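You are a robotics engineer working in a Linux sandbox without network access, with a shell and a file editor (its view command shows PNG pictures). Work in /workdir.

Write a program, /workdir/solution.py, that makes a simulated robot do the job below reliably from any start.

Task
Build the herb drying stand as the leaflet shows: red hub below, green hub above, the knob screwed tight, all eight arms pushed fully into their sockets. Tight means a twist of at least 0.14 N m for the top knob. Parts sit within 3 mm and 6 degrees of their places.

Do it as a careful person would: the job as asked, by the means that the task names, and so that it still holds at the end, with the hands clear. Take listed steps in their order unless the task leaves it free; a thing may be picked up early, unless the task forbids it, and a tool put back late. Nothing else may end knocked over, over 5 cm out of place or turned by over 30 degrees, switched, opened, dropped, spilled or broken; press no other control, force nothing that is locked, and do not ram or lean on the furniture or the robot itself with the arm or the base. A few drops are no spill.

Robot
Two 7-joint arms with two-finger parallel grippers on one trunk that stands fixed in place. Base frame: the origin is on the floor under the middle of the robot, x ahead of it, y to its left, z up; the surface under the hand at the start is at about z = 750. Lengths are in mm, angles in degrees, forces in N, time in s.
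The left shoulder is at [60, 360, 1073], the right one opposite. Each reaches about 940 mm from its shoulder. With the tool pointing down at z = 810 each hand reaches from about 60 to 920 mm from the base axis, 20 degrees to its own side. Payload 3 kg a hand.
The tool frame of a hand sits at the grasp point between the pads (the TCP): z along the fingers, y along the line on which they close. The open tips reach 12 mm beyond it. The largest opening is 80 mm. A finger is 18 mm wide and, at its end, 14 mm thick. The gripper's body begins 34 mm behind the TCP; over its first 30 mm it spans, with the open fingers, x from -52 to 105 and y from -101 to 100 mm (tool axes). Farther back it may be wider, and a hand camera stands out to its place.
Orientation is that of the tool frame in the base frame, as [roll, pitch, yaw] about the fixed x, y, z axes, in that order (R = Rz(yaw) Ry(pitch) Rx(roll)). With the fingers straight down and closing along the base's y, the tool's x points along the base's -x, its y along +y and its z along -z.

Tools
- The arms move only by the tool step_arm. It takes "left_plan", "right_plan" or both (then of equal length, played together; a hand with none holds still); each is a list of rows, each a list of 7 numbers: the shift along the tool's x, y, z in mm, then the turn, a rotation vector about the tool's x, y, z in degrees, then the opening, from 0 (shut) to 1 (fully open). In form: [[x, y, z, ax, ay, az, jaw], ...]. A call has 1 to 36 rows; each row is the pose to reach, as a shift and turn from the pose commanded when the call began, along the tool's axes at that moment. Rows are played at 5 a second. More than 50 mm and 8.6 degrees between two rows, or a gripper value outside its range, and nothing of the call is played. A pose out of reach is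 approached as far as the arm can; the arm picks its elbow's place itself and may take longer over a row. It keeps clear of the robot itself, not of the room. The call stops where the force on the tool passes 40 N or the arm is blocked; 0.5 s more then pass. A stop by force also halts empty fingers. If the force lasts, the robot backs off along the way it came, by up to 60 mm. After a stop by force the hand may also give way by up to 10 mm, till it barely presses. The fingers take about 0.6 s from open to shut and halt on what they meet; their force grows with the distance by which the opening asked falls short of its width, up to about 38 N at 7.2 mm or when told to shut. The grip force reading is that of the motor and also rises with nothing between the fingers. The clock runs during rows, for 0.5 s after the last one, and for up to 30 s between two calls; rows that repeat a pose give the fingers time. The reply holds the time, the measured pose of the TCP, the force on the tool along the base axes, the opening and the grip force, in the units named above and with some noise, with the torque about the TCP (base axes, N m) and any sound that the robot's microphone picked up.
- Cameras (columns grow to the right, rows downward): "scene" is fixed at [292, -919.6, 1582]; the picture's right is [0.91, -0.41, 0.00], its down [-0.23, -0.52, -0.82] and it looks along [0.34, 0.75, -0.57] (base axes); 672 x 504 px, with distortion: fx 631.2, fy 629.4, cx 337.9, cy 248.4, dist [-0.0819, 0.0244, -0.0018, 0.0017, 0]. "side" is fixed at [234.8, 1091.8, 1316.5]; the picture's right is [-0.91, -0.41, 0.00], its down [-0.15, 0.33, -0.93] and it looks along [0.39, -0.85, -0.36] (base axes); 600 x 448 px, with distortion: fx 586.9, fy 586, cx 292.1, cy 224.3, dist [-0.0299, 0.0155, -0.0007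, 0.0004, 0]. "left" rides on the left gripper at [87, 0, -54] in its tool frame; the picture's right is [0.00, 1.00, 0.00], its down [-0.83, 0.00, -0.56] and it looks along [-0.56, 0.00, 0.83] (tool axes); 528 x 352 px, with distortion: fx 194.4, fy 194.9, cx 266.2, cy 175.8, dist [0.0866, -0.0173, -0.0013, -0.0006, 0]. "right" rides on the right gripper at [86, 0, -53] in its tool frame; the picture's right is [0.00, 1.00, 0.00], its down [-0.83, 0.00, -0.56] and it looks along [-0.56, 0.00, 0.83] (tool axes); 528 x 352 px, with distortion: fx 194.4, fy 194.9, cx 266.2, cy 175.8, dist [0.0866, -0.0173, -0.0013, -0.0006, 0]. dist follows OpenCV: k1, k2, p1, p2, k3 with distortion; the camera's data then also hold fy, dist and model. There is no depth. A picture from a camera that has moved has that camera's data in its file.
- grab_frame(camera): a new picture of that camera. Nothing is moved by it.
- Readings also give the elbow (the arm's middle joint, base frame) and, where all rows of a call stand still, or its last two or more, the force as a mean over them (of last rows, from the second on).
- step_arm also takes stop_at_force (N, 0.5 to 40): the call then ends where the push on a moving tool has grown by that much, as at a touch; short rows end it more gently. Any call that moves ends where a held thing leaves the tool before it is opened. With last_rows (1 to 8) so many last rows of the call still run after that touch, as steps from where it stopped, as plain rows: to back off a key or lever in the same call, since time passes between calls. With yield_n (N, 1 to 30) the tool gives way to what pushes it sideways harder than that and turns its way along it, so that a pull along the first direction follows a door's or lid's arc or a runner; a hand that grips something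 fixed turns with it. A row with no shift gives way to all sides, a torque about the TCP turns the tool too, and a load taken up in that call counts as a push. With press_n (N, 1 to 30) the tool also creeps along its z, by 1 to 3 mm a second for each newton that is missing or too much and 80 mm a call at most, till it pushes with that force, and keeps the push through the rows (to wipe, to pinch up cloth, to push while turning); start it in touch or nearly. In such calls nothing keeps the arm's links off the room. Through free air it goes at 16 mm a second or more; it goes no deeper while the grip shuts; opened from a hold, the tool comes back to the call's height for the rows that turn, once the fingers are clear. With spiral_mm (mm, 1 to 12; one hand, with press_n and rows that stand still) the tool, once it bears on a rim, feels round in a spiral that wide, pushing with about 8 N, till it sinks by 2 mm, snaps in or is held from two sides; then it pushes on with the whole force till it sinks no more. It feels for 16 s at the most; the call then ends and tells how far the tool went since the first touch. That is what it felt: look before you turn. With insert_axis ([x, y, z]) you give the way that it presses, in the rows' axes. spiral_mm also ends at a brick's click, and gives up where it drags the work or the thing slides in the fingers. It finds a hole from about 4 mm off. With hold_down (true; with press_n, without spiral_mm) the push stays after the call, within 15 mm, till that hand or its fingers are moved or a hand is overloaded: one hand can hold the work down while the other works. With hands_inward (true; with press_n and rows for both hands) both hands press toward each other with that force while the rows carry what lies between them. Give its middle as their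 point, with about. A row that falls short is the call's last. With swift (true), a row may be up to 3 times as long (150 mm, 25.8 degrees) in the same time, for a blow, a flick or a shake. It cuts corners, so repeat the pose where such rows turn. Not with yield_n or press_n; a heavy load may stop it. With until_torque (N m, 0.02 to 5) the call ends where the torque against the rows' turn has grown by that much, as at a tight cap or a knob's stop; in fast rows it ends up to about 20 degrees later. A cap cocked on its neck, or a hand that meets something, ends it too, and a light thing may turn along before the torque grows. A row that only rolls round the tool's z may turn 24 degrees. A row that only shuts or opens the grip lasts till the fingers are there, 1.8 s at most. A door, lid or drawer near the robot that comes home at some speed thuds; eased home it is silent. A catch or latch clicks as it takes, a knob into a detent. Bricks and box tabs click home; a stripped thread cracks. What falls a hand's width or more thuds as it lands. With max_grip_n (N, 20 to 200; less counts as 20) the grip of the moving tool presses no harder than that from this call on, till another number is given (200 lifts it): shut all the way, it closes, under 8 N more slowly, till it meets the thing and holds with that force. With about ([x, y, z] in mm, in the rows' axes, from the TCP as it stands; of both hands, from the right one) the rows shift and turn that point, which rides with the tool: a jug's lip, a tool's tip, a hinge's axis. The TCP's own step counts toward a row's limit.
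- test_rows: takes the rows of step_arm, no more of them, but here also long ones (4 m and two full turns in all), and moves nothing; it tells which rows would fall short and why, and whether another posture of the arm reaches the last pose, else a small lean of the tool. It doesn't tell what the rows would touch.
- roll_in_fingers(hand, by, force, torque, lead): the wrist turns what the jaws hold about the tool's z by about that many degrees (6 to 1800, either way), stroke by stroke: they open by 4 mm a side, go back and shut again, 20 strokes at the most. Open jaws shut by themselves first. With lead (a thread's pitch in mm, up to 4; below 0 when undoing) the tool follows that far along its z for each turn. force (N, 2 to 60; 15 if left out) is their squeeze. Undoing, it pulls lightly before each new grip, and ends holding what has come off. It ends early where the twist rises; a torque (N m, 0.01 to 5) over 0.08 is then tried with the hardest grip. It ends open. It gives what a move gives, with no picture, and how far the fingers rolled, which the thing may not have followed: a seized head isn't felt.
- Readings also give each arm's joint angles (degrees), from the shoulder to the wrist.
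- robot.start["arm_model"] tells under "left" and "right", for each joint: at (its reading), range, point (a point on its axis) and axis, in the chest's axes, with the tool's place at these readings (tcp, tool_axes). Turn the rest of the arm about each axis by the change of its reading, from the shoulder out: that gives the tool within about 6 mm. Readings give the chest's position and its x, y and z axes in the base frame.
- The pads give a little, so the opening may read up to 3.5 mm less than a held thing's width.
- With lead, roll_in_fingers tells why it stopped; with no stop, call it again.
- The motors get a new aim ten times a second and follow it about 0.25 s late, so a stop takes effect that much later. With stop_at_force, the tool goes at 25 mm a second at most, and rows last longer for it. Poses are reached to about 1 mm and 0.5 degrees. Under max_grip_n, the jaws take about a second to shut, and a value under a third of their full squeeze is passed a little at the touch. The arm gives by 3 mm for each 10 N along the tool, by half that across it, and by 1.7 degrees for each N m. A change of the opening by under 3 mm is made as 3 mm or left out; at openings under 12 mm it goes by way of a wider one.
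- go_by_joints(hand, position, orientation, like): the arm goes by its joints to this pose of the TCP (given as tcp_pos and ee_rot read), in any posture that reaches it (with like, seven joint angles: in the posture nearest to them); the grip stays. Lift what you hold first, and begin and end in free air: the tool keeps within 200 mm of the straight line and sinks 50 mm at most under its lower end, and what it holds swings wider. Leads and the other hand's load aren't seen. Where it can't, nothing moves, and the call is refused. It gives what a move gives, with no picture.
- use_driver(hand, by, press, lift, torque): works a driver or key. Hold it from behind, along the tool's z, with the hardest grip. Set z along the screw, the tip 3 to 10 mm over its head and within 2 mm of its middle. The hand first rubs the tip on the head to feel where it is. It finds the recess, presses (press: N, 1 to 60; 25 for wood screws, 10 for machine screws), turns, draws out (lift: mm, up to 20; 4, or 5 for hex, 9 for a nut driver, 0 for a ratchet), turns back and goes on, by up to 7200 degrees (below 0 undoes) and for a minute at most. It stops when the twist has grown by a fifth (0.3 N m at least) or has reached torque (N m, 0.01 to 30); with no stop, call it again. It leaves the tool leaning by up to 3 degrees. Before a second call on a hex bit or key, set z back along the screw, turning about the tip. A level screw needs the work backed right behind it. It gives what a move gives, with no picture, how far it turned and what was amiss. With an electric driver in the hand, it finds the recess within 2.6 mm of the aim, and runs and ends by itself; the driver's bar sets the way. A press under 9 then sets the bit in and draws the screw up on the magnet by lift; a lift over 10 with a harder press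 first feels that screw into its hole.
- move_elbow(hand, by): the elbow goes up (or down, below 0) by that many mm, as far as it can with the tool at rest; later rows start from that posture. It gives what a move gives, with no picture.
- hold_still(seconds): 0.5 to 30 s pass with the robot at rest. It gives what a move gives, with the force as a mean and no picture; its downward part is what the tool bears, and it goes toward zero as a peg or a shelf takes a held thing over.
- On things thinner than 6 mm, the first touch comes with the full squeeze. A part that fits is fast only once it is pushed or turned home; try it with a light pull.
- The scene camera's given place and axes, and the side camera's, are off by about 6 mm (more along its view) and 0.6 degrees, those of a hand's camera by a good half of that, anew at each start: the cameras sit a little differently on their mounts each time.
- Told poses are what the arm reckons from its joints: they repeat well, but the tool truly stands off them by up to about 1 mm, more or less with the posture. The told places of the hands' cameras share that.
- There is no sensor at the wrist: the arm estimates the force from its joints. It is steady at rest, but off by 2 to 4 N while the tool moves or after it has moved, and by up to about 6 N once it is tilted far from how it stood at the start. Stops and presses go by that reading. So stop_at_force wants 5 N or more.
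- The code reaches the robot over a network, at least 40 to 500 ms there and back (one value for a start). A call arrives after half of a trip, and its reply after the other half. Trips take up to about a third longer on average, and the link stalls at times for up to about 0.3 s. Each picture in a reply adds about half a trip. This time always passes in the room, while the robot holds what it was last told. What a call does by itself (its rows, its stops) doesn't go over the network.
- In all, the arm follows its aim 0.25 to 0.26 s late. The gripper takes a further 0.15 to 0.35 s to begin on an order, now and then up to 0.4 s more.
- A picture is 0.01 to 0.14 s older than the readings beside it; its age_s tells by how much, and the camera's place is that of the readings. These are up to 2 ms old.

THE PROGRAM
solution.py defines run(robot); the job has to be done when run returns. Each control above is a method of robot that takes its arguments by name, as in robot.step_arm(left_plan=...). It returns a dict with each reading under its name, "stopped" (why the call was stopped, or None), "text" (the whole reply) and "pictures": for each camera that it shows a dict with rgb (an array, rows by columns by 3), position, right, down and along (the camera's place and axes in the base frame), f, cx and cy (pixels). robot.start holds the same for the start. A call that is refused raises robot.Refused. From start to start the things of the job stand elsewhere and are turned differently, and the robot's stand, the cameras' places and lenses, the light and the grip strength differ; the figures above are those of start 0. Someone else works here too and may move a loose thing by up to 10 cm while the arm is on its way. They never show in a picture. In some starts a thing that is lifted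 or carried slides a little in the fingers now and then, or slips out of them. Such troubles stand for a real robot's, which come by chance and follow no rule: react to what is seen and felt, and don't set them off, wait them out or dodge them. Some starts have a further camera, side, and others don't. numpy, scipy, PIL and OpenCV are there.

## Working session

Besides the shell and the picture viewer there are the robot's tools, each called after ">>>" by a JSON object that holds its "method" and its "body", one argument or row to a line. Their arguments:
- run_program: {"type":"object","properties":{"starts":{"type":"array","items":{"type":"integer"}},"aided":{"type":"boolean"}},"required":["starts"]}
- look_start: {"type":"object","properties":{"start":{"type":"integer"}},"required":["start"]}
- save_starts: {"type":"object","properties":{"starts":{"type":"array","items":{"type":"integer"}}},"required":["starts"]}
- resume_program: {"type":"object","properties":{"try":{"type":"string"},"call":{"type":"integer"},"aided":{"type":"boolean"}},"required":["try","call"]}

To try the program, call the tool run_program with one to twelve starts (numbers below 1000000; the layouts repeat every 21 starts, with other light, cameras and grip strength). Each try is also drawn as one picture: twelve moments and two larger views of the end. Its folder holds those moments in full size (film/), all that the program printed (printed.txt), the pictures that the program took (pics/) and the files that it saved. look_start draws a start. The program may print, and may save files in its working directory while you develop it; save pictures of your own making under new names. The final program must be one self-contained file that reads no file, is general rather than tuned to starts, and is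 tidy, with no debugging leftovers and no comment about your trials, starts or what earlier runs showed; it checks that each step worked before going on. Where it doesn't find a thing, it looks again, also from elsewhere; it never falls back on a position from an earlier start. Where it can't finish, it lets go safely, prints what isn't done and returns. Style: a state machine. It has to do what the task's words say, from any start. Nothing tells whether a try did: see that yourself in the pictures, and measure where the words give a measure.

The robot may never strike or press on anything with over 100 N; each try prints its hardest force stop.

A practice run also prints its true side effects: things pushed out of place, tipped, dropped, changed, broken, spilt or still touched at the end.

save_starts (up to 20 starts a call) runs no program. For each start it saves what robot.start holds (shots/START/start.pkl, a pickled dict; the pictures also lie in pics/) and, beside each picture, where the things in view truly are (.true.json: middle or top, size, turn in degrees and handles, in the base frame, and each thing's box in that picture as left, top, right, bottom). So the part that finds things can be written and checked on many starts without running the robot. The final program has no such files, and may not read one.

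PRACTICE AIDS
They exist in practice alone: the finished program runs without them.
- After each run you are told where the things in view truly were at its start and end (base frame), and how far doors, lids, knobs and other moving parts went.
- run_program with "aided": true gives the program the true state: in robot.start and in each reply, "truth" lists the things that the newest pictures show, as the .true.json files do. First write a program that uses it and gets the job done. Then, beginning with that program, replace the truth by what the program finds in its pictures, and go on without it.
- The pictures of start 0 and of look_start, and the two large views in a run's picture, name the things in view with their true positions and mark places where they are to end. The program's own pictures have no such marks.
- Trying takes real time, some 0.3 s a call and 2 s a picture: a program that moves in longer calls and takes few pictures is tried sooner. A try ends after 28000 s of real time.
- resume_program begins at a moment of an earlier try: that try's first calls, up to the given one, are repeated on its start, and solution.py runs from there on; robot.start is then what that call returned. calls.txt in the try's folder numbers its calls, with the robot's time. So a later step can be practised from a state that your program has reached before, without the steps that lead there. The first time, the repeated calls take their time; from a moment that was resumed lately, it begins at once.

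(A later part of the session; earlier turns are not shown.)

```bash
cd /workdir && cat src/l_job.py
```

```text
# ----------------------------------------------------------------------------
# The job, as a state machine: each state does its step, checks it and names the next state
# ----------------------------------------------------------------------------

MOST_TROUBLES = 8   # in one step
HARD = 7.0          # the cost of a plan that leaves no margin


class Job(Handler):
    def __init__(self, robot):
        super().__init__(robot)
        self.far_views = []
        self.calibrated = set()
        self.gathered = False
        self.tight = False
        self.troubles = Counter()
        self.setbacks = Trouble, robot.Refused, ValueError, LookupError   # the last two come of empty measurements

    def run(self):
        state = "survey"
        while state:
            try:
                state = getattr(self, state)()
            except self.setbacks as trouble:
                print(f"{state}: {trouble}")
                self.troubles[len(self.stand)] += 1
                state = "recover" if self.troubles[len(self.stand)] <= MOST_TROUBLES else "give_up"

    def choose(self):
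        if len(self.calibrated) < len(SIDES):
            return "learn_cameras" if self.loose("foot") else "survey"
        if self.held:
            ready = self.gathered and self.next_part and not self.unseated
            return "put_in" if ready and self.held.kind == kind_of(self.next_part) else "lay_down"
        if "foot" not in self.stand:
            return "place_foot"
        if not self.gathered:
            return "gather"
        if "knob" in self.stand and not self.tight:
            return "tighten"
        if self.next_part:
            return "draw_out" if self.unseated else "fetch"
        return "inspect"

    def see_board(self):
        """Takes the cameras' colour casts and the board from the far views; tells if the board is as believed."""
        views, believed = self.rig.first_views + self.far_views, self.board
        for side in SIDES:
            self.rig.gains[side] *= colour_gains([view for view in views if view.side == side], believed)
        self.board = find_board(views) or believed
        return np.abs(np.r_[(self.board.T - believed.T)[:2, 3], self.board.half - believed.half]).max() < 25

    def survey(self):
        self.see_board()
        for _ in range(3):
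            self.far_views = list(self.overview())
            if self.see_board():
                break
        self.take_stock(self.far_views, KIT)
        if not self.loose("foot"):
            raise Trouble("the foot is not to be found")
        return "choose"

    def learn_cameras(self):
        side = next(side for side in SIDES[::-1] if side not in self.calibrated)
        self.calibrate(side, self.loose("foot")[0], self.far_views)
        self.calibrated.add(side)
        self.see_board()
        self.foot_home = self.loose("foot")[0].T[:3, 3]
        for body in self.bodies():
            self.mark_rests(body)
        return "choose"

    def place_foot(self):
        self.search()
        self.slide_foot()
        return "choose"

    def gather(self):
        """Brings nearer what would be hard to take from behind the stand or from under it."""
        def awkward(body):
            x, y, _ = body.middle - post[:3, 3]
            return x > 0 or np.hypot(x, y) < 90

        post = self.stand["foot"].T @ JOINTS["post"].seat
        to_come = [Body("post", post)]
        for name in ("red", "spacer", "green", "knob"):
            for body in filter(awkward, self.loose(name)):
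                self.things += to_come
                plan = make_plan(self, body, seat_goals(JOINTS[name]._replace(seat=on_post(name)), post))
                self.things = self.bodies(*to_come)
                if plan is None or plan.cost > HARD:
                    self.bring_near(*self.locate(name))
            to_come.append(Body(name, post @ on_post(name)))
        self.gathered = True
        return "choose"

    def plan_to_move(self, body):
        goals = self.board_goals(body)
        plans = (make_plan(self, body, goals, avoid=self.failed_grasps, least_gap=gap) for gap in (1.0, -1.5))
        return next(filter(None, plans), None)

    def bring_near(self, body, view):
        plan = self.plan_to_move(body)
        if plan is None:
            raise Trouble(f"the {body.kind} lies where no hand can take it")
        self.pick_up(body, plan, view)
        self.set_down()

    def stray_arm(self):
        """A loose arm that lies so near to the stand that each arm put in makes it harder to take, or None."""
        near = [body for body in self.loose("arm") if np.linalg.norm(body.middle - self.stand["foot"].middle) < 215]
        return next(filter(self.plan_to_move, near), None)

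    def choose_arm(self, goals):
        """The loose arm that is easy to put in; far ones go first, and those on the side that the socket faces."""
        def handicap(body):
            x, y, _ = body.middle - self.stand["foot"].middle
            return 2 * ramp(np.sign(y) * goals[0].T[1, 2], 0.3, -0.3) - x / 300

        best = np.inf, None
        for body in sorted(self.loose("arm"), key=handicap):
            if best[0] > handicap(body) + 2.5 and (plan := make_plan(self, body, goals)):
                best = min(best, (plan.cost + handicap(body), body), key=first)
        return best[1]

    def fetch(self):
        name = self.next_part
        joint, kind = JOINTS[name], kind_of(name)
        goals = seat_goals(joint, self.stand[joint.host].T)
        body, view = self.locate(kind, (self.stray_arm() or self.choose_arm(goals)) if kind == "arm" else None)
        plan = make_plan(self, body, goals, avoid=self.failed_grasps)
        if plan is None:
            self.bring_near(body, view)
            raise Trouble(f"the {kind} had to be moved first")
        self.pick_up(body, plan, view)
        return "put_in"

    def put_in(self):
        name = self.next_part
        joint = JOINTS[name]
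        goal = self.choose_goal(seat_goals(joint, self.stand[joint.host].T))
        if goal is None:
            self.set_down()
            raise Trouble(f"the {name} could not be put in as it was held")
        self.join(name, goal)
        print(f"{name}: in place")
        return "choose"

    def tighten(self):
        self.screw_knob()
        self.tight = True
        print("knob: tight")
        return "choose"

    def draw_out(self):
        """Takes a part that is not home out of its joint, to put it in anew."""
        name, body = self.unseated
        joint = JOINTS[name]
        view = self.watch_alone(apply(body.T, CLOUDS[body.kind][::7]), from_above(35, 30), skip=[body])
        measure([view], Free([body], [1.5] * 6), self.things)
        lift = body.T[:3, 2] * (joint.entry + HOVER + 15 - self.height_over_seat(name, body))
        plan = make_plan(self, body, seat_goals(joint, self.stand[joint.host].T), lift, self.failed_grasps)
        if plan is None:
            raise Trouble(f"the {name} is not home and cannot be taken")
        self.unseated = None
        self.pick_up(body, plan, view, lift)
        return "choose"

    def lay_down(self):
        self.set_down()
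        return "recover"

    def recover(self):
        self.back_out()
        if self.held and self.troubles[len(self.stand)] % 3 == 0:
            return "lay_down"
        if "foot" in self.stand:
            left_at = self.stand["foot"].middle
            self.review()
            if len(self.stand) == 1 and np.linalg.norm(self.stand["foot"].middle - left_at) > 12:
                self.stand, self.gathered = {}, False
        self.tight &= "knob" in self.stand
        if self.calibrated:
            self.search()
        return "choose"

    def inspect(self):
        self.review()
        if self.next_part:
            raise Trouble(f"the {self.next_part} is not in its place")
        for side in SIDES:
            self.park(side)
        print("The stand is built.")

    def give_up(self):
        with suppress(*self.setbacks):
            self.back_out()
            if self.held:
                self.set_down()
        with suppress(*self.setbacks):
            if self.held:
                side = self.held.hand
                self.rig.go(side, shift(z=-300) @ self.rig.tools[side], 15, stop_at_force=TOUCH_FORCE)
                self.let_go()
        for side in SIDES:
            with suppress(*self.setbacks):
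                self.park(side)
        undone = [name for name in JOINTS if name not in self.stand] + ["tightening the knob"] * (not self.tight)
        print("Not done:", ", ".join(undone) or "the last check")


def run(robot):
    Job(robot).run()
```

```bash
cd /workdir && cat src/a_geometry.py src/c_parts.py src/i_plan.py
```

```text
"""Builds the herb drying stand in the leaflet's order: post, red hub, spacer, green hub, knob, then the eight arms.

Every part is known by its shape and colour. The hands' cameras find the parts, and measure their poses by fitting
those shapes to the edges in the pictures. One hand holds a part while the other one looks at the joint from the side.
The state machine is the class Job at the end.
"""

from collections import Counter
from contextlib import suppress
from functools import lru_cache
from itertools import product
from operator import itemgetter
from typing import NamedTuple

import cv2
import numpy as np
from scipy.sparse.csgraph import dijkstra
from scipy.spatial import cKDTree
from scipy.spatial.distance import cdist
from scipy.spatial.transform import Rotation

X, Y, Z = np.eye(3)
first = itemgetter(0)
inverse = np.linalg.inv


# ----------------------------------------------------------------------------
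# Poses: 4 x 4 matrices, lengths in mm, angles in degrees
# ----------------------------------------------------------------------------

def unit(v):
    v = np.asarray(v, float)
    return v / np.maximum(np.linalg.norm(v, axis=-1, keepdims=True), 1e-12)


def pose(place=(0, 0, 0), axes=None):
    T = np.eye(4)
    T[:3, 3] = place
    if axes is not None:
        T[:3, :3] = axes
    return T


def shift(x=0.0, y=0.0, z=0.0):
    return pose((x, y, z))


def turn(axis, degrees=1.0):
    return pose(axes=Rotation.from_rotvec(np.asarray(axis, float) * degrees, degrees=True).as_matrix())


def nudge(step):
    """The pose of a shift and a rotation vector."""
    return pose(step[:3]) @ turn(step[3:])


def between(A, B):
    """Shift and rotation vector that lead from pose A to pose B, in A's axes."""
    T = inverse(A) @ B
    return np.r_[T[:3, 3], Rotation.from_matrix(T[:3, :3]).as_rotvec(degrees=True)]


def apply(T, points):
    return np.asarray(points, float) @ T[:3, :3].T + T[:3, 3]


def angle(a, b):
    return np.degrees(np.arccos(np.clip(unit(a) @ unit(b), -1, 1)))


def heading(v):
    return np.degrees(np.arctan2(v[1], v[0]))


def wrap(degrees, period=360.0):
    return (degrees + period / 2) % period - period / 2


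def frame(place, z, x):
    """The pose whose z axis is z and whose x axis is as near to x as can be."""
    z = unit(z)
    y = unit(np.cross(z, x))
    return pose(place, np.column_stack([np.cross(y, z), y, z]))


# ----------------------------------------------------------------------------
# The kit and the gripper. Each part's z is its axis, its origin at its lower end.
# ----------------------------------------------------------------------------

HERE = np.eye(4)
HUBS = ("red", "green")
ARM_LENGTH = 130.0
SOCKET_RISE = 15.0
SOCKET_DEPTH = 18.3
POST_SQUARE_TOP, POST_TOP = 209.0, 221.0
SEAT = {"post": 6.0, "red": 133.0, "spacer": 159.0, "green": 189.0, "knob": 215.0}   # heights over the foot's sole


def socket(hub, k):
    """The mouth of a hub's socket in the hub's frame: z points out of it, x upward."""
    bearing = 90 * k + (45 if hub == "green" else 0)
    return turn(Z, bearing) @ shift(z=6.0) @ turn(Y, 90 - SOCKET_RISE) @ turn(Z, 180) @ shift(z=40.0)


def foot_shape():
    s = Shape("iron", 3.0)
    s.turned(HERE, [(0, 60.3), (3.5, 60.3), (14, 28), (20, 20.7), (28, 20.7)], sharp=(0, 1, 4))
    s.square_hole(HERE, 28, 9.1)
    return s


def post_shape():
    s = Shape("wood")
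    s.block(HERE, (-8.9, -8.9, 0), (8.9, 8.9, 22))
    s.turned(HERE, [(22, 15), (34, 15), (40, 11.2), (68, 12.6), (109.5, 10.6), (115.3, 15), (127, 15)], sharp=(0, 6))
    s.block(HERE, (-7, -7, 127), (7, 7, POST_SQUARE_TOP))
    s.turned(HERE, [(POST_SQUARE_TOP, 2.7), (POST_TOP, 2.7)], outline=False)
    return s


def hub_shape(colour):
    s = Shape(colour, 2.0, 0.2)
    s.turned(HERE, [(0, 16.9), (26, 16.9)], sharp=(0, 1))
    for z in (0, 26):
        s.square_hole(HERE, z, 7.25)
    for k in range(4):
        s.turned(socket(colour, k), [(-25, 9.25), (0, 9.25)], sharp=(1,))
        s.circle(socket(colour, k), 0, 6.25, HOLE)
    return s


def spacer_shape():
    s = Shape("brown")
    s.turned(HERE, [(0, 14.9), (30, 14.9)], sharp=(0, 1))
    for z in (0, 30):
        s.circle(HERE, z, 10.45, HOLE)
    return s


def knob_shape():
    s = Shape("brass", 1.5, 0.45)
    collar = [(0, 13), (3.6, 13), (3.6, 9), (10.2, 9)]
    head = [(10.2, 11.8), (14.5, 14.4), (23, 14.7), (27, 12.2), (30.5, 8.2), (34.2, 0.5)]
    s.turned(HERE, collar + head, sharp=(0,), smooth=(1, 4, 5, 6, 7, 8))
    return s


def arm_shape():
    s = Shape("wood", 2.5)
    s.turned(HERE, [(0, 5.2), (0.8, 6), (ARM_LENGTH - 0.8, 6), (ARM_LENGTH, 5.2)], sharp=(0, 3))
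    return s


def rest_shape():
    s = Shape("wood")
    s.block(HERE, (-14, -14, -5), (1, 14, 5), edges=False)
    return s


def gripper_shape(width, camera=True):
    """The hand in its tool frame; the first two boxes are the finger tips."""
    s = Shape("rubber", 1.0)
    for low, high in (((-9.5, 0, -7), (9.5, 14, 12)), ((-10, 7, -22), (10, 22, -7)), ((-11, 3, -34), (11, 27, -22))):
        for T in (HERE, turn(Z, 180)):
            s.block(T @ shift(y=width / 2), low, high, edges=False)
    s.block(HERE, (-22, -96, -45), (22, 96, -34), edges=False)
    s.block(HERE, (-31, -102, -100), (31, 102, -45), edges=False)
    s.block(HERE, (-53, -20, -82), (-31, 20, -38), edges=False)
    s.block(HERE, (-55, -55, -160), (55, 55, -100), edges=False)
    if camera:
        s.block(HERE, (68, -15, -78), (108, 15, -38), edges=False)
        s.block(HERE, (31, -6, -92), (70, 6, -58), edges=False)
    return s


SHAPES = {"foot": foot_shape(), "post": post_shape(), "red": hub_shape("red"), "green": hub_shape("green"),
          "spacer": spacer_shape(), "knob": knob_shape(), "arm": arm_shape(), "rest": rest_shape()}
CLOUDS = {kind: shape.cloud() for kind, shape in SHAPES.items()}
MIDDLE = {"foot": 10.0, "post": 100.0, "red": 13.0, "green": 13.0, "spacer": 15.0, "knob": 17.0,
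          "arm": ARM_LENGTH / 2, "rest": 0.0}


class Body:
    """A thing and its pose: in the base frame, or in the tool frame of the hand that holds it."""

    def __init__(self, kind, T, hand=None, shape=None):
        self.kind, self.T, self.hand = kind, T, hand
        self.shape = shape or SHAPES[kind]

    def placed(self, tools):
        return self.T if self.hand is None else tools[self.hand] @ self.T

    @property
    def middle(self):
        return apply(self.T, MIDDLE[self.kind] * Z)


# ----------------------------------------------------------------------------
# Planning: which hand holds a thing where, so that it can be both taken and put in place
# ----------------------------------------------------------------------------

APPROACH, LIFT = 45.0, 50.0


class Grasp(NamedTuple):
    T: np.ndarray        # the tool's pose in the thing's frame
    width: float         # what the opening reads when the thing is held
    cost: float
    firm: bool = True    # whether it will do for fitting the thing to another

    @property
    def opening(self):
        return self.width + 18


@lru_cache(maxsize=None)
def grasps(kind):
    """The ways in which a thing can be held."""
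    def around(base, width, leans, easiest, slack, extra=0.0, yaws=range(0, 360, 15), depth=0.0, power=2):
        """Across base's z, with the hand leaning away from that axis; the cost grows away from the easiest lean."""
        return [Grasp(base @ turn(Z, yaw) @ turn(Y, sign * lean) @ DOWN @ shift(z=-depth), width,
                      extra + ((lean - easiest) / slack) ** power)
                for yaw, lean in product(yaws, leans) for sign in (1, -1)[:1 + (lean > 0)]]

    def loosely(options):
        return [grasp._replace(firm=False) for grasp in options]

    if kind in HUBS:
        notches = np.arange(0, 360, 90) + 45 * (kind == "red")
        found = around(shift(z=12), 42.8, np.arange(0, 38, 7.5), 0, 32, yaws=notches, depth=5, power=4)
        loose = around(shift(z=12), 42.8, np.arange(0, 46, 7.5), 0, np.inf, 2.0, notches, depth=8)
        for k, depth in product(range(4), (2, 6)):
            loose += around(socket(kind, k) @ shift(z=-8), 17.6, range(30, 101, 10), 60, 50, 0.6 * depth, depth=depth)
        return found + loosely(loose)
    if kind in ("spacer", "knob"):
        base, width = (shift(z=20), 29.4) if kind == "spacer" else (shift(z=18), 27.9)
        shallow = around(base @ shift(z=2), width, range(33, 52, 3), 0, np.inf, 5.0, range(0, 360, 10), depth=5.5)
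        return around(base, width, range(0, 76, 15), 0, 55) + shallow
    if kind == "foot":
        return around(shift(z=32), 41.7, range(0, 22, 7), 0, 30)
    if kind == "post":
        loose = around(shift(z=121), 29.2, range(55, 126, 10), 90, 35, 3.0)
        return around(shift(z=88), 21.6, range(55, 106, 10), 85, 35) + loosely(loose)
    found, loose = [], []
    for z, (depth, extra) in product((45, 57, 70, 85), ((3, 0), (7.3, 2))):
        found += around(shift(z=z), 11.1, range(40, 121, 10), 75, 45, extra, depth=depth)
    for z in (10, 28):
        loose += around(shift(z=z), 11.1, range(30, 151, 10), 90, 45, 6 - z / 10, depth=7.3)
    return [grasp._replace(cost=grasp.cost + 4 * blindness(grasp.T)) for grasp in found] + loosely(loose)


def blindness(tool):
    """How badly the camera of a hand that holds an arm sees the socket before the arm's end, from 0 to 1."""
    camera, mouth = np.array([87.0, 0, -54]), -13 * Z
    x, _, z = apply(inverse(tool), mouth) - camera
    bearing = np.degrees(np.arctan2(-x, z))
    return max(ramp(bearing, 60, 72), ramp(bearing, 4, -6), ramp(angle(apply(tool, camera) - mouth, Z), 28, 12))


def relabelled(body):
    """The poses that a thing can as well be said to have."""
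    T = body.T
    if body.kind in ("spacer", "knob", "arm") and abs(T[2, 2]) < 0.9:
        T = frame(T[:3, 3], T[:3, 2], Z)
    return [T, T @ turned_over(body.kind)] if body.kind in ("spacer", "arm") else [T]


class Goal(NamedTuple):
    """Where a thing is let go, the pose from which it goes straight there, and what speaks against this choice."""
    T: np.ndarray
    before: np.ndarray
    cost: float = 0.0
    is_joint: bool = False


class Plan(NamedTuple):
    cost: float
    side: str
    T: np.ndarray        # the thing's pose before it is taken
    grasp: Grasp
    goal: Goal


class Reach:
    """What it costs a hand to stand at tool poses; it needs the least gap to things, and is glad of the ample one."""

    def __init__(self, space, least=1.0, ample=4.0):
        self.space, self.least, self.ample, self.known = space, least, ample, {}

    def __call__(self, T, opening):
        key = opening, *np.round(T[:3, 1:].ravel() * np.tile((50, 50, 1), 3)).astype(int)
            self.known[key] = self.rate(T, opening)

    def rate(self, T, opening):
        if T[2, 2] > 0.3 or not self.space.link.may_reach(T[:3, 3], T[:3, 2]):
            return np.inf, None
        strain, joints = self.space.link.easiest(T)
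        gap = -np.inf if joints is None else self.space.hand_gap(T, opening)
        if gap < self.least or self.space.arm_gap(joints) < 0:
            return np.inf, None
        return strain + 2 * max((self.ample - gap) / (self.ample - 1), 0) ** 1.5 * np.sqrt(self.ample / 4), joints

    def along(self, poses, opening):
        """The greatest cost on straight ways through the poses."""
        return max(self(T, opening)[0] for A, B in zip(poses, poses[1:]) for T in [A] + line(A, B, 16))


def ample_gap(goals):
    """By the stand a hand wants room to spare, as the thing may come to sit otherwise in its fingers."""
    return 13.0 if any(goal.is_joint for goal in goals) else 4.0


def best_goal(reach, grasp, goals, start, limit=np.inf):
    """The cost and the goal to which a thing in this grasp is best taken from the posture start."""
    options = []
    for goal in goals:
        if goal.cost < limit and (grasp.firm or not goal.is_joint):
            cost, joints = reach(goal.T @ grasp.T, grasp.opening)
            if joints is not None:
                options.append((cost, goal.cost + np.sum(((joints - start) / 220) ** 2), goal))
    best = limit, None
    for cost, extra, goal in sorted(options, key=lambda option: option[0] + option[1]):
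        if cost + extra >= best[0]:
            break
        T = goal.T @ grasp.T
        cost = extra + (cost + reach.along([goal.before @ grasp.T, T, T @ shift(z=-APPROACH)], grasp.opening)) / 2
        if cost < best[0]:
            best = cost, goal
    return best


def kinship(A, B):
    """How alike two tool poses are, by their places above all: from 0 to 4."""
    step = between(A, B)
    return 2 * np.exp(-np.sum((step[:3] / 10) ** 2)) * (1 + np.exp(-np.sum((step[3:] / 20) ** 2)))


def make_plan(bench, body, goals, lift=LIFT * Z, avoid=(), least_gap=1.0):
    """The easiest way for a hand to take a thing to one of the goals, or None; avoid lists tool poses that failed."""
    best = Plan(np.inf, None, None, None, None)
    for side in sorted(SIDES, key=lambda side: -SIGN[side] * body.middle[1]):
        taking = Reach(bench.space(side, visits=[]), least_gap)
        lifting = Reach(bench.space(side, body, visits=[]), least_gap)
        placing = Reach(lifting.space, ample=ample_gap(goals))
        options = []
        for T, grasp in product(relabelled(body), grasps(body.kind)):
            tool = T @ grasp.T
            steep = tool[2, 2] < -0.45 or tool[2, 3] > bench.board.top + 60
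            if steep and grasp.cost < best.cost and (grasp.firm or not any(goal.is_joint for goal in goals)):
                cost = grasp.cost + sum(kinship(tool, other) for other in avoid)
                options.append((cost + taking(tool, grasp.opening)[0], cost, T, grasp))
        for least, cost, T, grasp in sorted(options, key=first):
            if least >= best.cost:
                break
            tool = T @ grasp.T
            rest, goal = best_goal(placing, grasp, goals, taking(tool, grasp.opening)[1], best.cost - least)
            if goal is not None:
                worst = max(taking.along([tool @ shift(z=-APPROACH), tool], grasp.opening),
                            lifting.along([tool, pose(lift) @ tool], grasp.width))
                best = min(best, Plan((least + cost + worst) / 2 + rest, side, T, grasp, goal), key=first)
    return best if best.side else None


class Joint(NamedTuple):
    """How a part goes on its host, down its own z."""
    host: str
    seat: np.ndarray     # the part's place in the host's frame
    entry: float         # how far above that place the two meet
    headings: int        # in how many ways it fits round its axis
    releases: tuple      # how far above its place it may be let go; below floor it is pushed home
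    floor: float = 0.0   # how far above its place it comes to rest
    aim: float = 0.0     # how far beside the axis, along the seat's x, it is brought to the host


def on_post(kind):
    return shift(z=SEAT[kind] - SEAT["post"])


def in_socket(hub, k):
    """An arm is aimed high: a stand that gives way to it lifts the socket, and so toward the arm's line."""
    return Joint(hub, socket(hub, k) @ shift(z=-SOCKET_DEPTH), SOCKET_DEPTH, 24, (-2,), aim=2.0)


JOINTS = {"post": Joint("foot", shift(z=SEAT["post"]), 22.0, 4, (-1,)),
          "red": Joint("post", on_post("red"), POST_TOP - on_post("red")[2, 3], 4, (1, 12, 24, 36, 50)),
          "spacer": Joint("post", on_post("spacer"), POST_TOP - on_post("spacer")[2, 3], 24, (1, 12, 24)),
          "green": Joint("post", on_post("green"), POST_TOP - on_post("green")[2, 3], 4, (1,)),
          "knob": Joint("green", shift(z=SEAT["knob"] - SEAT["green"]), 12.0, 24, (6.0,), 7.1),
          **{f"{hub} arm {n + 1}": in_socket(hub, k) for hub in HUBS for n, k in enumerate((0, 1, 3, 2))}}
HOVER = 5.0


def kind_of(name):
    return "arm" if "arm" in name else name


def seat_goals(joint, host):
    """The ways in which a part can be put on its host at the pose host."""
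    seats = [host @ joint.seat @ turn(Z, 360 * k / joint.headings) for k in range(joint.headings)]
    return [Goal(T @ shift(z=release), T @ shift(z=joint.entry + HOVER + 25), max(release, 0) / 30, True)
            for T in seats for release in joint.releases]
```

```bash
cd /workdir && cat src/j_bench.py src/g_room.py
```

```text
# ----------------------------------------------------------------------------
# The bench: what is where, and getting about on it
# ----------------------------------------------------------------------------

KIT = {"foot": 1, "red": 1, "green": 1, "spacer": 1, "knob": 1, "post": 1, "arm": 8}
REST_PLACES = {"arm": (20, 110), "post": (10, 175)}
HEADROOM = 25.0
TOUCH_FORCE = 10.0
GOOD, FAIR, POOR = 0.8, 0.55, 0.43   # shares of a thing's edges that must be found


class Trouble(Exception):
    """A step did not go as it should."""


def vacant(body, others):
    """Whether a body's place is not already that of another."""
    taken = cKDTree(np.vstack([apply(b.T, CLOUDS[b.kind]) for b in others if b.kind != "rest"] + [FAR_AWAY]))
    return np.mean(taken.query(apply(body.T, CLOUDS[body.kind]))[0] < 8) < 0.3


def from_above(slant, slack):
    """A wish to look down at about that many degrees from the vertical."""
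    return lambda way, axes: ((angle(way, Z) - slant) / slack) ** 2


def unlike(views, target):
    """A wish to look down on a target from another side than the views did, and with the hand turned otherwise."""
    def wish(way, axes):
        cost = from_above(30, 25)(way, axes)
        for view in views:
            turned = np.degrees(Rotation.from_matrix(view.tools[view.side][:3, :3].T @ axes).magnitude())
            apart = angle(way, view.eye[:3, 3] - target)
            cost += 4 * np.exp(-(turned / 70) ** 2) + 4 * np.exp(-(apart / 30) ** 2)
        return cost
    return wish


class Bench:
    def __init__(self, robot):
        self.rig = Rig(robot)
        self.board = Board(shift(700, 0, TABLE_HEIGHT + Board.THICKNESS), (200, 450))   # the area to search at first
        self.things = []
        self.stand = {}       # the parts that are in their places, by the name of their joint
        self.looks = 0

    @property
    def held(self):
        return next((body for body in self.things if body.hand), None)

    @property
    def next_part(self):
        return next((name for name in JOINTS if name not in self.stand), None)

    def bodies(self, *skip):
        return [body for body in self.things if body not in skip]

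    def loose(self, kind):
        return [body for body in self.things if body.kind == kind and body not in self.stand.values()]

    def aloft(self, body):
        return body.hand is None and body.middle[2] > self.board.top + 45

    def nearer_hand(self, point):
        return min(SIDES, key=lambda side: np.linalg.norm(point - self.rig.links[side].shoulder))

    def space(self, side, *skip, visits=None, headroom=0.0):
        visits = [self.rig.tools[OTHER[side]]] if visits is None else visits
        return Space(self.rig, self.board, side, self.bodies(*skip), visits, headroom)

    # Moving through free air

    def way_to(self, side, joints):
        return self.space(side, headroom=HEADROOM).route(self.rig.joints[side], joints, self.rig.widths[side])

    def way_for(self, side, T):
        """A free way to one of the postures that put the tool at T, or None."""
        postures = (self.rig.links[side].easiest(T, self.rig.joints[side], bond)[1] for bond in (0.12, 1.5, 0))
        return next(filter(None, (self.way_to(side, joints) for joints in postures if joints is not None)), None)

    def travel(self, side, T, others_first=True):
        """Takes a hand to T; if the other one bars the way, that is parked first."""
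        way = self.way_for(side, T)
        if way is None and others_first:
            self.park(OTHER[side], False)
            way = self.way_for(side, T)
        if way is None:
            raise Trouble(f"no free way for the {side} hand")
        self.follow(side, way, T)

    def follow(self, side, way, T):
        """Goes through postures; the last one puts the tool at T."""
        tools = [*self.rig.links[side].forward(np.array(way))[2][:-1], T]
        for start, goal, tool in zip([self.rig.joints[side]] + way, way, tools):
            self.swing(side, start, goal, tool)

    def swing(self, side, start, goal, T):
        """Goes from posture to posture, in parts that keep the tool near a straight line and that the robot accepts."""
        rig, middle = self.rig, (start + goal) / 2
        A, M, B = rig.links[side].forward(np.array([start, middle, goal]))[2]
        stopped = None
        whole = np.linalg.norm((M - (A + B) / 2)[:3, 3]) < 40
        if whole:
            try:
                stopped = rig.swing_to(side, T, goal)
            except rig.robot.Refused:
                whole = np.abs(goal - start).max() < 15
                stopped = whole and rig.go(side, T, 15, stop_at_force=2 * TOUCH_FORCE)
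        if stopped:
            raise Trouble(f"the {side} arm did not get through: {stopped}")
        if not whole:
            self.swing(side, start, middle, M)
            self.swing(side, middle, goal, T)

    def park(self, side, others_first=True):
        T = shift(480, 420 * SIGN[side], self.board.top + 270) @ turn(Z, -60 * SIGN[side]) @ DOWN
        if np.linalg.norm(self.rig.tools[side][:3, 3] - T[:3, 3]) > 30:
            self.travel(side, T, others_first)

    def watch(self, side, points, wish, distance=(105, 170), skip=(), visits=()):
        """A view from where a hand's camera sees the points well, clear of the other hand's visits, or None."""
        self.looks += 1
        space = self.space(side, visits=[self.rig.tools[OTHER[side]], *visits], headroom=HEADROOM)
        for T, joints in vantages(self.rig, space, side, points, self.bodies(*skip), wish, distance, self.looks):
            way = self.way_to(side, joints)
            if way:
                self.follow(side, way, T)
                if self.rig.openings[side] < FULL_OPENING - 5:
                    self.rig.grip(side, FULL_OPENING)
                return self.rig.look(side)
        return None

    def watch_alone(self, points, wish, side=None, **options):
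        """A view of the points by the nearer empty hand, with the other one out of the way."""
        nearer = self.nearer_hand(points.mean(0))
        for side in [side] if side else [OTHER[self.held.hand]] if self.held else [nearer, OTHER[nearer]]:
            self.park(OTHER[side])
            if view := self.watch(side, points, wish, **options):
                return view
        raise Trouble("no place to look from")

    # Finding out where things are

    def overview(self):
        """Pictures from above of the board's three thirds."""
        x, y = self.board.half
        for middle in (0.64 * y, 0, -0.64 * y):
            patch = [(u, middle + v, 15) for u in np.linspace(-x, x + 40, 5) for v in np.linspace(-y, y, 5) * 0.36]
            yield self.watch_alone(apply(self.board.T, patch), from_above(0, 18), distance=(250, 320))

    def take_stock(self, views, kinds):
        """Adds the things of these kinds that the views show and that are not yet known."""
        for kind in kinds:
            missing = KIT[kind] - sum(body.kind == kind for body in self.things)
            found = [option for view in views if missing
                     for option in recognise(view, self.board, kind, self.things, missing + 1)]
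            for _, body in sorted(found, key=first, reverse=True):
                if missing and vacant(body, self.things):
                    self.things.append(body)
                    missing -= 1

    def mark_rests(self, body):
        """Notes the blocks under a long thing that lies higher than the board."""
        if body.kind in ON_RESTS and abs(body.middle[2] - self.board.top - ON_RESTS[body.kind]) < 2.5:
            for z in REST_PLACES[body.kind]:
                place = *apply(body.T, z * Z)[:2], self.board.top + ON_RESTS["arm"]
                rest = Body("rest", frame(place, body.T[:3, 2], Z))
                apart = {b: np.linalg.norm(b.middle - rest.middle) for b in self.loose("rest")}
                self.things = self.bodies(*(b for b in apart if apart[b] < 12))
                if not 12 <= min(apart.values(), default=np.inf) < 42:   # else the thing has shifted on its rests
                    self.things.append(rest)

    def calibrate(self, side, foot, far_views):
        """Measures how a hand's camera really sits on its mount, from several sides of the foot."""
        rig, views, places = self.rig, [], []
        points = apply(foot.T, CLOUDS["foot"][::9])
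        for _ in range(8):
            view = self.watch_alone(points, unlike(views, foot.middle), side, distance=(135, 190), skip=[foot])
            seen = Body("foot", foot.T)
            free = Free([seen], [8, 8, 5, 0.5, 0.5, 20])
            fit([view], [free], self.bodies(foot), spans=(16, 12, 8, 6))
            if measure([view], free, self.bodies(foot)) > FAIR:
                views.append(view)
                places.append(seen.T[:3, 3])
            if len(views) == 5:
                break
        else:
            raise Trouble(f"the {side} camera does not see the foot well")
        rows = np.vstack([np.hstack([np.eye(3), -view.eye[:3, :3]]) for view in views] + [np.eye(6)[3:] / 6])
        solution = np.linalg.lstsq(rows, np.r_[np.ravel(places), 0, 0, 0], rcond=None)[0]
        rig.mounts[side] = rig.mounts[side] @ pose(solution[3:])
        foot.T = pose((*solution[:2], self.board.top), seen.T[:3, :3])
        far_views = [view for view in far_views if view.side == side]
        fit(views, [resting(foot, self.board, 3)], self.things, told_mount=rig.told_mounts[side])
        free = [resting(body, self.board, 4) for body in [foot] + self.bodies(foot) if body.kind != "rest"]
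        fit(views + far_views, free, self.things, (6, 6, 4, 3, 2, 2), rig.told_mounts[side])
        if min(free[0].match([k]) for k in range(len(views))) < FAIR:
            rig.mounts[side] = rig.told_mounts[side]
            raise Trouble(f"the {side} camera's pictures of the foot disagree")

    def missing(self):
        return [kind for kind, count in KIT.items() if sum(body.kind == kind for body in self.things) < count]

    def search(self):
        """Looks over the board until every part is known. If one stays lost, it may have been taken for another."""
        overview, views = self.overview(), []
        while self.missing() and (view := next(overview, None)):
            views.append(view)
            self.take_stock([view], self.missing())
        if self.missing():
            lying = [b for kind in KIT for b in self.loose(kind) if b.hand is None and not self.aloft(b)]
            self.things = self.bodies(*lying)
            self.take_stock(views, KIT)
            for body in lying:
                if body.kind in self.missing() and vacant(body, self.things):
                    self.things.append(body)

    def locate(self, kind, body=None):
        """A loose thing of a kind (body, if that is still to be found), measured from near, and the view of it."""
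        for attempt in range(6):
            if not self.loose(kind):
                self.search()
                continue
            body = body or self.loose(kind)[0]
            believed, others = body.middle, self.bodies(body)
            near = (150, 200) if kind == "post" else (115, 170)
            view = self.watch_alone(apply(body.T, CLOUDS[kind][::7]), from_above(20, 25), distance=near, skip=[body])
            if measure([view], resting(body, self.board, 3), others) < GOOD or kind == "arm":
                seen = [b.T for _, b in recognise(view, self.board, kind, others) if vacant(b, others)]
                body.T = best_of(view, self.board, kind, [body.T] + seen[:1], others)[1].T
            match, seen = best_of(view, self.board, kind, [body.T] + look_alikes(view, self.board, body), others)
            body.T = seen.T
            if match < FAIR:
                self.things.remove(body)
                body = None
                self.search()
            elif match > GOOD - 0.06 * attempt and np.linalg.norm(body.middle - believed) < 30:
                self.mark_rests(body)
                return body, view
        raise Trouble(f"the {kind} is not to be found")


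# ----------------------------------------------------------------------------
# Free space: clearances, ways and places to look from
# ----------------------------------------------------------------------------

CORNERS = np.array([(i, j, k) for i in (-1, 1) for j in (-1, 1) for k in (-1, 1)], float)
HAND_CLOUD = gripper_shape(60).cloud(16.0)
# Centres and radii of balls that lie inside an open hand, and the radii of those that cover an arm.
HAND_BALLS = np.array([(0, 50, -5, 10), (0, -50, -5, 10), (0, 72, -70, 31), (0, -72, -70, 31), (0, 0, -70, 35),
                       (88, 0, -58, 18), (0, 0, -130, 55), (0, 0, -210, 48.0)])
BALL_RADII = np.array([48, 48, 50, 62, 78, 72, 65, 65, 70.0])
FAR_AWAY = 1e4 * Z
JOINT_LEVERS = np.radians([700, 700, 350, 450, 220, 240, 130])   # mm that the hand may go for a degree of each joint
MARGINS = 28, 14, 7
COMPASS = unit([way for way in product((-1, 0, 1), repeat=3) if any(way)])
DETOURS = ((0, 0, 60), (-40, 0, 120), (-110, 40, 80), (-90, 0, 200), (-30, 110, 90), (-120, 130, 10), (0, 200, 40),
           (-200, 100, 160), (-180, 0, 280))


def arm_balls(link, joints):
    """Centres of balls that cover an arm from the back of the hand to the elbow."""
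    elbow, wrist, tool = (v[0] for v in link.forward(joints))
    return np.vstack([apply(tool, np.outer((-150, -190, -225), Z)), np.linspace(wrist, elbow, 6)])


class Board:
    """The work board: the pose of its top's middle and its half sizes. The leaflet leans back behind it."""
    THICKNESS, RIM = 9.0, 10.0

    def __init__(self, T, half):
        self.T, self.half, self.top = T, np.asarray(half, float), T[2, 3]

    def inside(self, points):
        """How far points lie inside the board's outline."""
        return (self.half - np.abs(apply(inverse(self.T), points)[..., :2])).min(-1)

    def height(self, points):
        return self.top - self.THICKNESS * (self.inside(points) < -2)

    def gap(self, points, headroom=0.0):
        x, y, z = apply(inverse(self.T), points).T
        before = self.half[0] + 58 + 0.5 * z - x + np.clip(np.abs(y) - 280, 0, 100)
        return np.minimum(points[:, 2] - self.height(points) - headroom, before)


class Space:
    """The room as one hand meets it; the other hand counts at each of the tool poses in visits.

    Headroom keeps the hand that much higher over the board, where things may lie that it doesn't know of."""

    def __init__(self, rig, board, side, bodies, visits, headroom):
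        self.link, self.board, self.headroom, other = rig.links[side], board, headroom, OTHER[side]
        carried = np.vstack([HAND_CLOUD] + [apply(b.T, CLOUDS[b.kind]) for b in bodies if b.hand == other])
        clouds = [apply(b.T, CLOUDS[b.kind]) for b in bodies if b.hand is None] + [apply(T, carried) for T in visits]
        self.points = np.vstack(clouds + [FAR_AWAY])
        self.tree = cKDTree(self.points)
        balls = arm_balls(rig.links[other], rig.joints[other]) - rig.tools[other][:3, 3]
        self.balls = np.vstack([balls + place for place in [T[:3, 3] for T in visits] or [FAR_AWAY]])
        self.radii = np.resize(BALL_RADII, len(self.balls)) + 10
        self.load = np.vstack([apply(b.T, CLOUDS[b.kind][::3]) for b in bodies if b.hand == side] + [np.zeros((0, 3))])

    def hand_gap(self, T, width):
        """The hand's least distance from anything; the body counts as a little bigger than it is."""
        boxes = hand_boxes(round(width))
        centres, halves = boxes[:, :3], boxes[:, 12:] + 3.0 * (np.arange(len(boxes)) >= 6)[:, None]
        corners = (centres[:, None] + CORNERS * halves[:, None]).reshape(-1, 3)
        gap = self.board.gap(apply(T, corners), self.headroom).min()
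        near = self.tree.query_ball_point(apply(T, -70 * Z), 190)
        points = apply(inverse(T), np.vstack([self.points[near], self.balls]))
        beyond = np.abs(points[:, None] - centres) - halves
        distance = (np.linalg.norm(np.maximum(beyond, 0), axis=2) + np.minimum(beyond.max(2), 0)).min(1)
        distance[len(near):] -= self.radii
        return min(gap, distance.min(), 50.0)

    def gaps(self, points, most=70.0):
        """The points' distances from anything."""
        flat = points.reshape(-1, 3)
        gaps = np.minimum(self.tree.query(flat, distance_upper_bound=most)[0], self.board.gap(flat, self.headroom))
        return np.minimum(gaps, np.min(cdist(flat, self.balls) - self.radii, axis=1)).reshape(points.shape[:-1])

    def arm_gap(self, joints):
        return np.min(self.gaps(arm_balls(self.link, joints), 120) - BALL_RADII)

    def load_gap(self, T):
        return np.min(self.gaps(apply(T, self.load)), initial=np.inf) - 4

    def gap(self, joints, width):
        T = self.link.forward(joints)[2][0]
        return min(self.hand_gap(T, width), self.arm_gap(joints), self.load_gap(T))

    def clear(self, start, goal, width, margin):
        """Whether the way from posture to posture keeps the margin; at its ends it may be as near as they are."""
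        ends = [min(self.gap(joints, width), margin) - 2 for joints in (start, goal)]
        length = np.abs(goal - start) @ JOINT_LEVERS
        shares = np.linspace(0, 1, 3 + int(length / 25))[1:-1]
        wanted = np.minimum(ends[0] + 0.08 * length * shares, ends[1] + 0.08 * length * (1 - shares)).clip(max=margin)
        order = np.argsort(np.arange(len(shares)) * 0.618 % 1)
        return all(self.gap(start + shares[k] * (goal - start), width) >= wanted[k] for k in order)

    def shifted(self, joints, offsets):
        """Postures near to one, with the tool shifted by the offsets."""
        T = self.link.forward(joints)[2][0]
        found = [self.link.easiest(pose(offset) @ T, joints, 4.0)[1] for offset in offsets]
        return [joints for joints in found if joints is not None]

    def detours(self, joints):
        """Postures near to one, with the tool drawn back, raised or taken toward its own shoulder."""
        back, aside = -self.link.forward(joints)[2][0][:3, 2], np.sign(self.link.shoulder[1])
        return self.shifted(joints, [60 * back, 140 * back, *(np.array(DETOURS) * (1, aside, 1))])

    def escape(self, joints, width):
        """Postures that lead step by step from a tight place to where there is room."""
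        chain = [(self.gap(joints, width), joints)]
        while chain[-1][0] < MARGINS[0] + 10:
            steps = [(self.gap(q, width), q) for q in self.shifted(chain[-1][1], 20 * COMPASS)]
            best = max(steps, key=first, default=chain[-1])
            if best[0] < chain[-1][0] + 1:
                break
            chain.append(best)
        return [joints for _, joints in chain[1:]]

    def route(self, start, goal, width):
        """Postures through which the joints take the arm clear of everything to goal, or None."""
        if self.clear(start, goal, width, MARGINS[0]):
            return [goal]
        detours = [q for joints in (start, (start + goal) / 2, goal) for q in self.detours(joints)]
        escapes = [self.escape(joints, width) for joints in (start, goal)]
        detours += [q for chain in escapes if chain for q in self.detours(chain[-1])]
        for margin in MARGINS:
            roomy = [q for q in detours if self.gap(q, width) > margin]
            stops = np.array([start, goal, *escapes[0], *escapes[1], *roomy])
            lengths = cdist(stops * JOINT_LEVERS, stops * JOINT_LEVERS, "cityblock") + 100
            clear = lru_cache(maxsize=None)(lambda a, b: self.clear(stops[a], stops[b], width, margin))
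            for _ in range(400):
                after = dijkstra(lengths, indices=1, return_predecessors=True)[1]
                way = [0]
                while after[way[-1]] >= 0:
                    way.append(after[way[-1]])
                if way[-1] != 1:
                    break
                blocked = next((leg for leg in zip(way, way[1:]) if not clear(*leg)), None)
                if blocked is None:
                    return list(stops[way[1:]])
                lengths[blocked] = lengths[blocked[::-1]] = np.inf
        return None


@lru_cache(maxsize=None)
def hand_boxes(width):
    return gripper_shape(width).boxes


def vantages(rig, space, side, points, bodies, wish, distance, seed):
    """Tool poses and postures from which the hand's camera has a good view of points, the best first.

    wish rates rows of ways from the points to the camera, and of the tool's axes: the lower, the better."""
    target, link, mount = points.mean(0), rig.links[side], rig.mounts[side]
    low, high = (0, 0, 0, -0.95, -0.65, distance[0]), (2 * np.pi, 2 * np.pi, 1, 0.95, 0.3, distance[1])
    yaw, slant, lean, u, v, far = np.random.default_rng(seed).uniform(low, high, (40000, 6)).T
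    R = spin(2, slant) @ spin(0, np.radians(100) * lean) @ spin(2, yaw) @ DOWN[:3, :3]
    ray = unit(np.column_stack([u, v, np.ones_like(u)]))
    way = -np.einsum("nij,nj->ni", R @ mount[:3, :3], ray)
    places = target + far[:, None] * way - R @ mount[:3, 3]
    seen = far[:, None, None] * ray[:, None] + (points - target) @ (R @ mount[:3, :3])
    outside = np.mean(np.any(np.abs(seen[..., :2]) > seen[..., 2:] * (1.15, 0.78), axis=2), axis=1)
    crossed = ramp(SIGN[side] * (rig.tools[OTHER[side]][1, 3] - places[:, 1] + 100 * R[:, 1, 2]), -40, 120)
    cost = 8 * outside + 3 * crossed + 0.6 * u * u + (far - distance[0]) / 70 + 0.6 * lean ** 2 + wish(way, R)

    order = np.argsort(cost)
    order = order[link.may_reach(places[order], R[order, :, 2])]
    balls = places[order, None] + HAND_BALLS[:, :3] @ R[order].transpose(0, 2, 1)
    order = order[np.all(space.gaps(balls) > HAND_BALLS[:, 3] + 12, axis=1)]

    hands = hand_bodies({**rig.widths, side: FULL_OPENING}, side)
    found = []
    for k in order[:600]:
        if len(found) > 2 and cost[k] > found[2][0]:
            break
        T = pose(places[k], R[k])
        gap = min(space.hand_gap(T, FULL_OPENING), space.load_gap(T))
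        strain, joints = link.easiest(T, rig.joints[side], 0.12) if gap > 14 else (np.inf, None)
        if joints is None or (len(found) > 2 and cost[k] + strain > found[2][0]):
            continue
        gap = min(gap, space.arm_gap(joints))
        if gap > 14:
            covered = behind((T @ mount)[:3, 3], points, bodies + hands, {**rig.tools, side: T}, 2.0).mean()
            found.append((cost[k] + strain + 6 * covered + 2 * ramp(gap, 35, 14), T, joints))
            found.sort(key=first)
    return [option[1:] for option in found[:6]]
```

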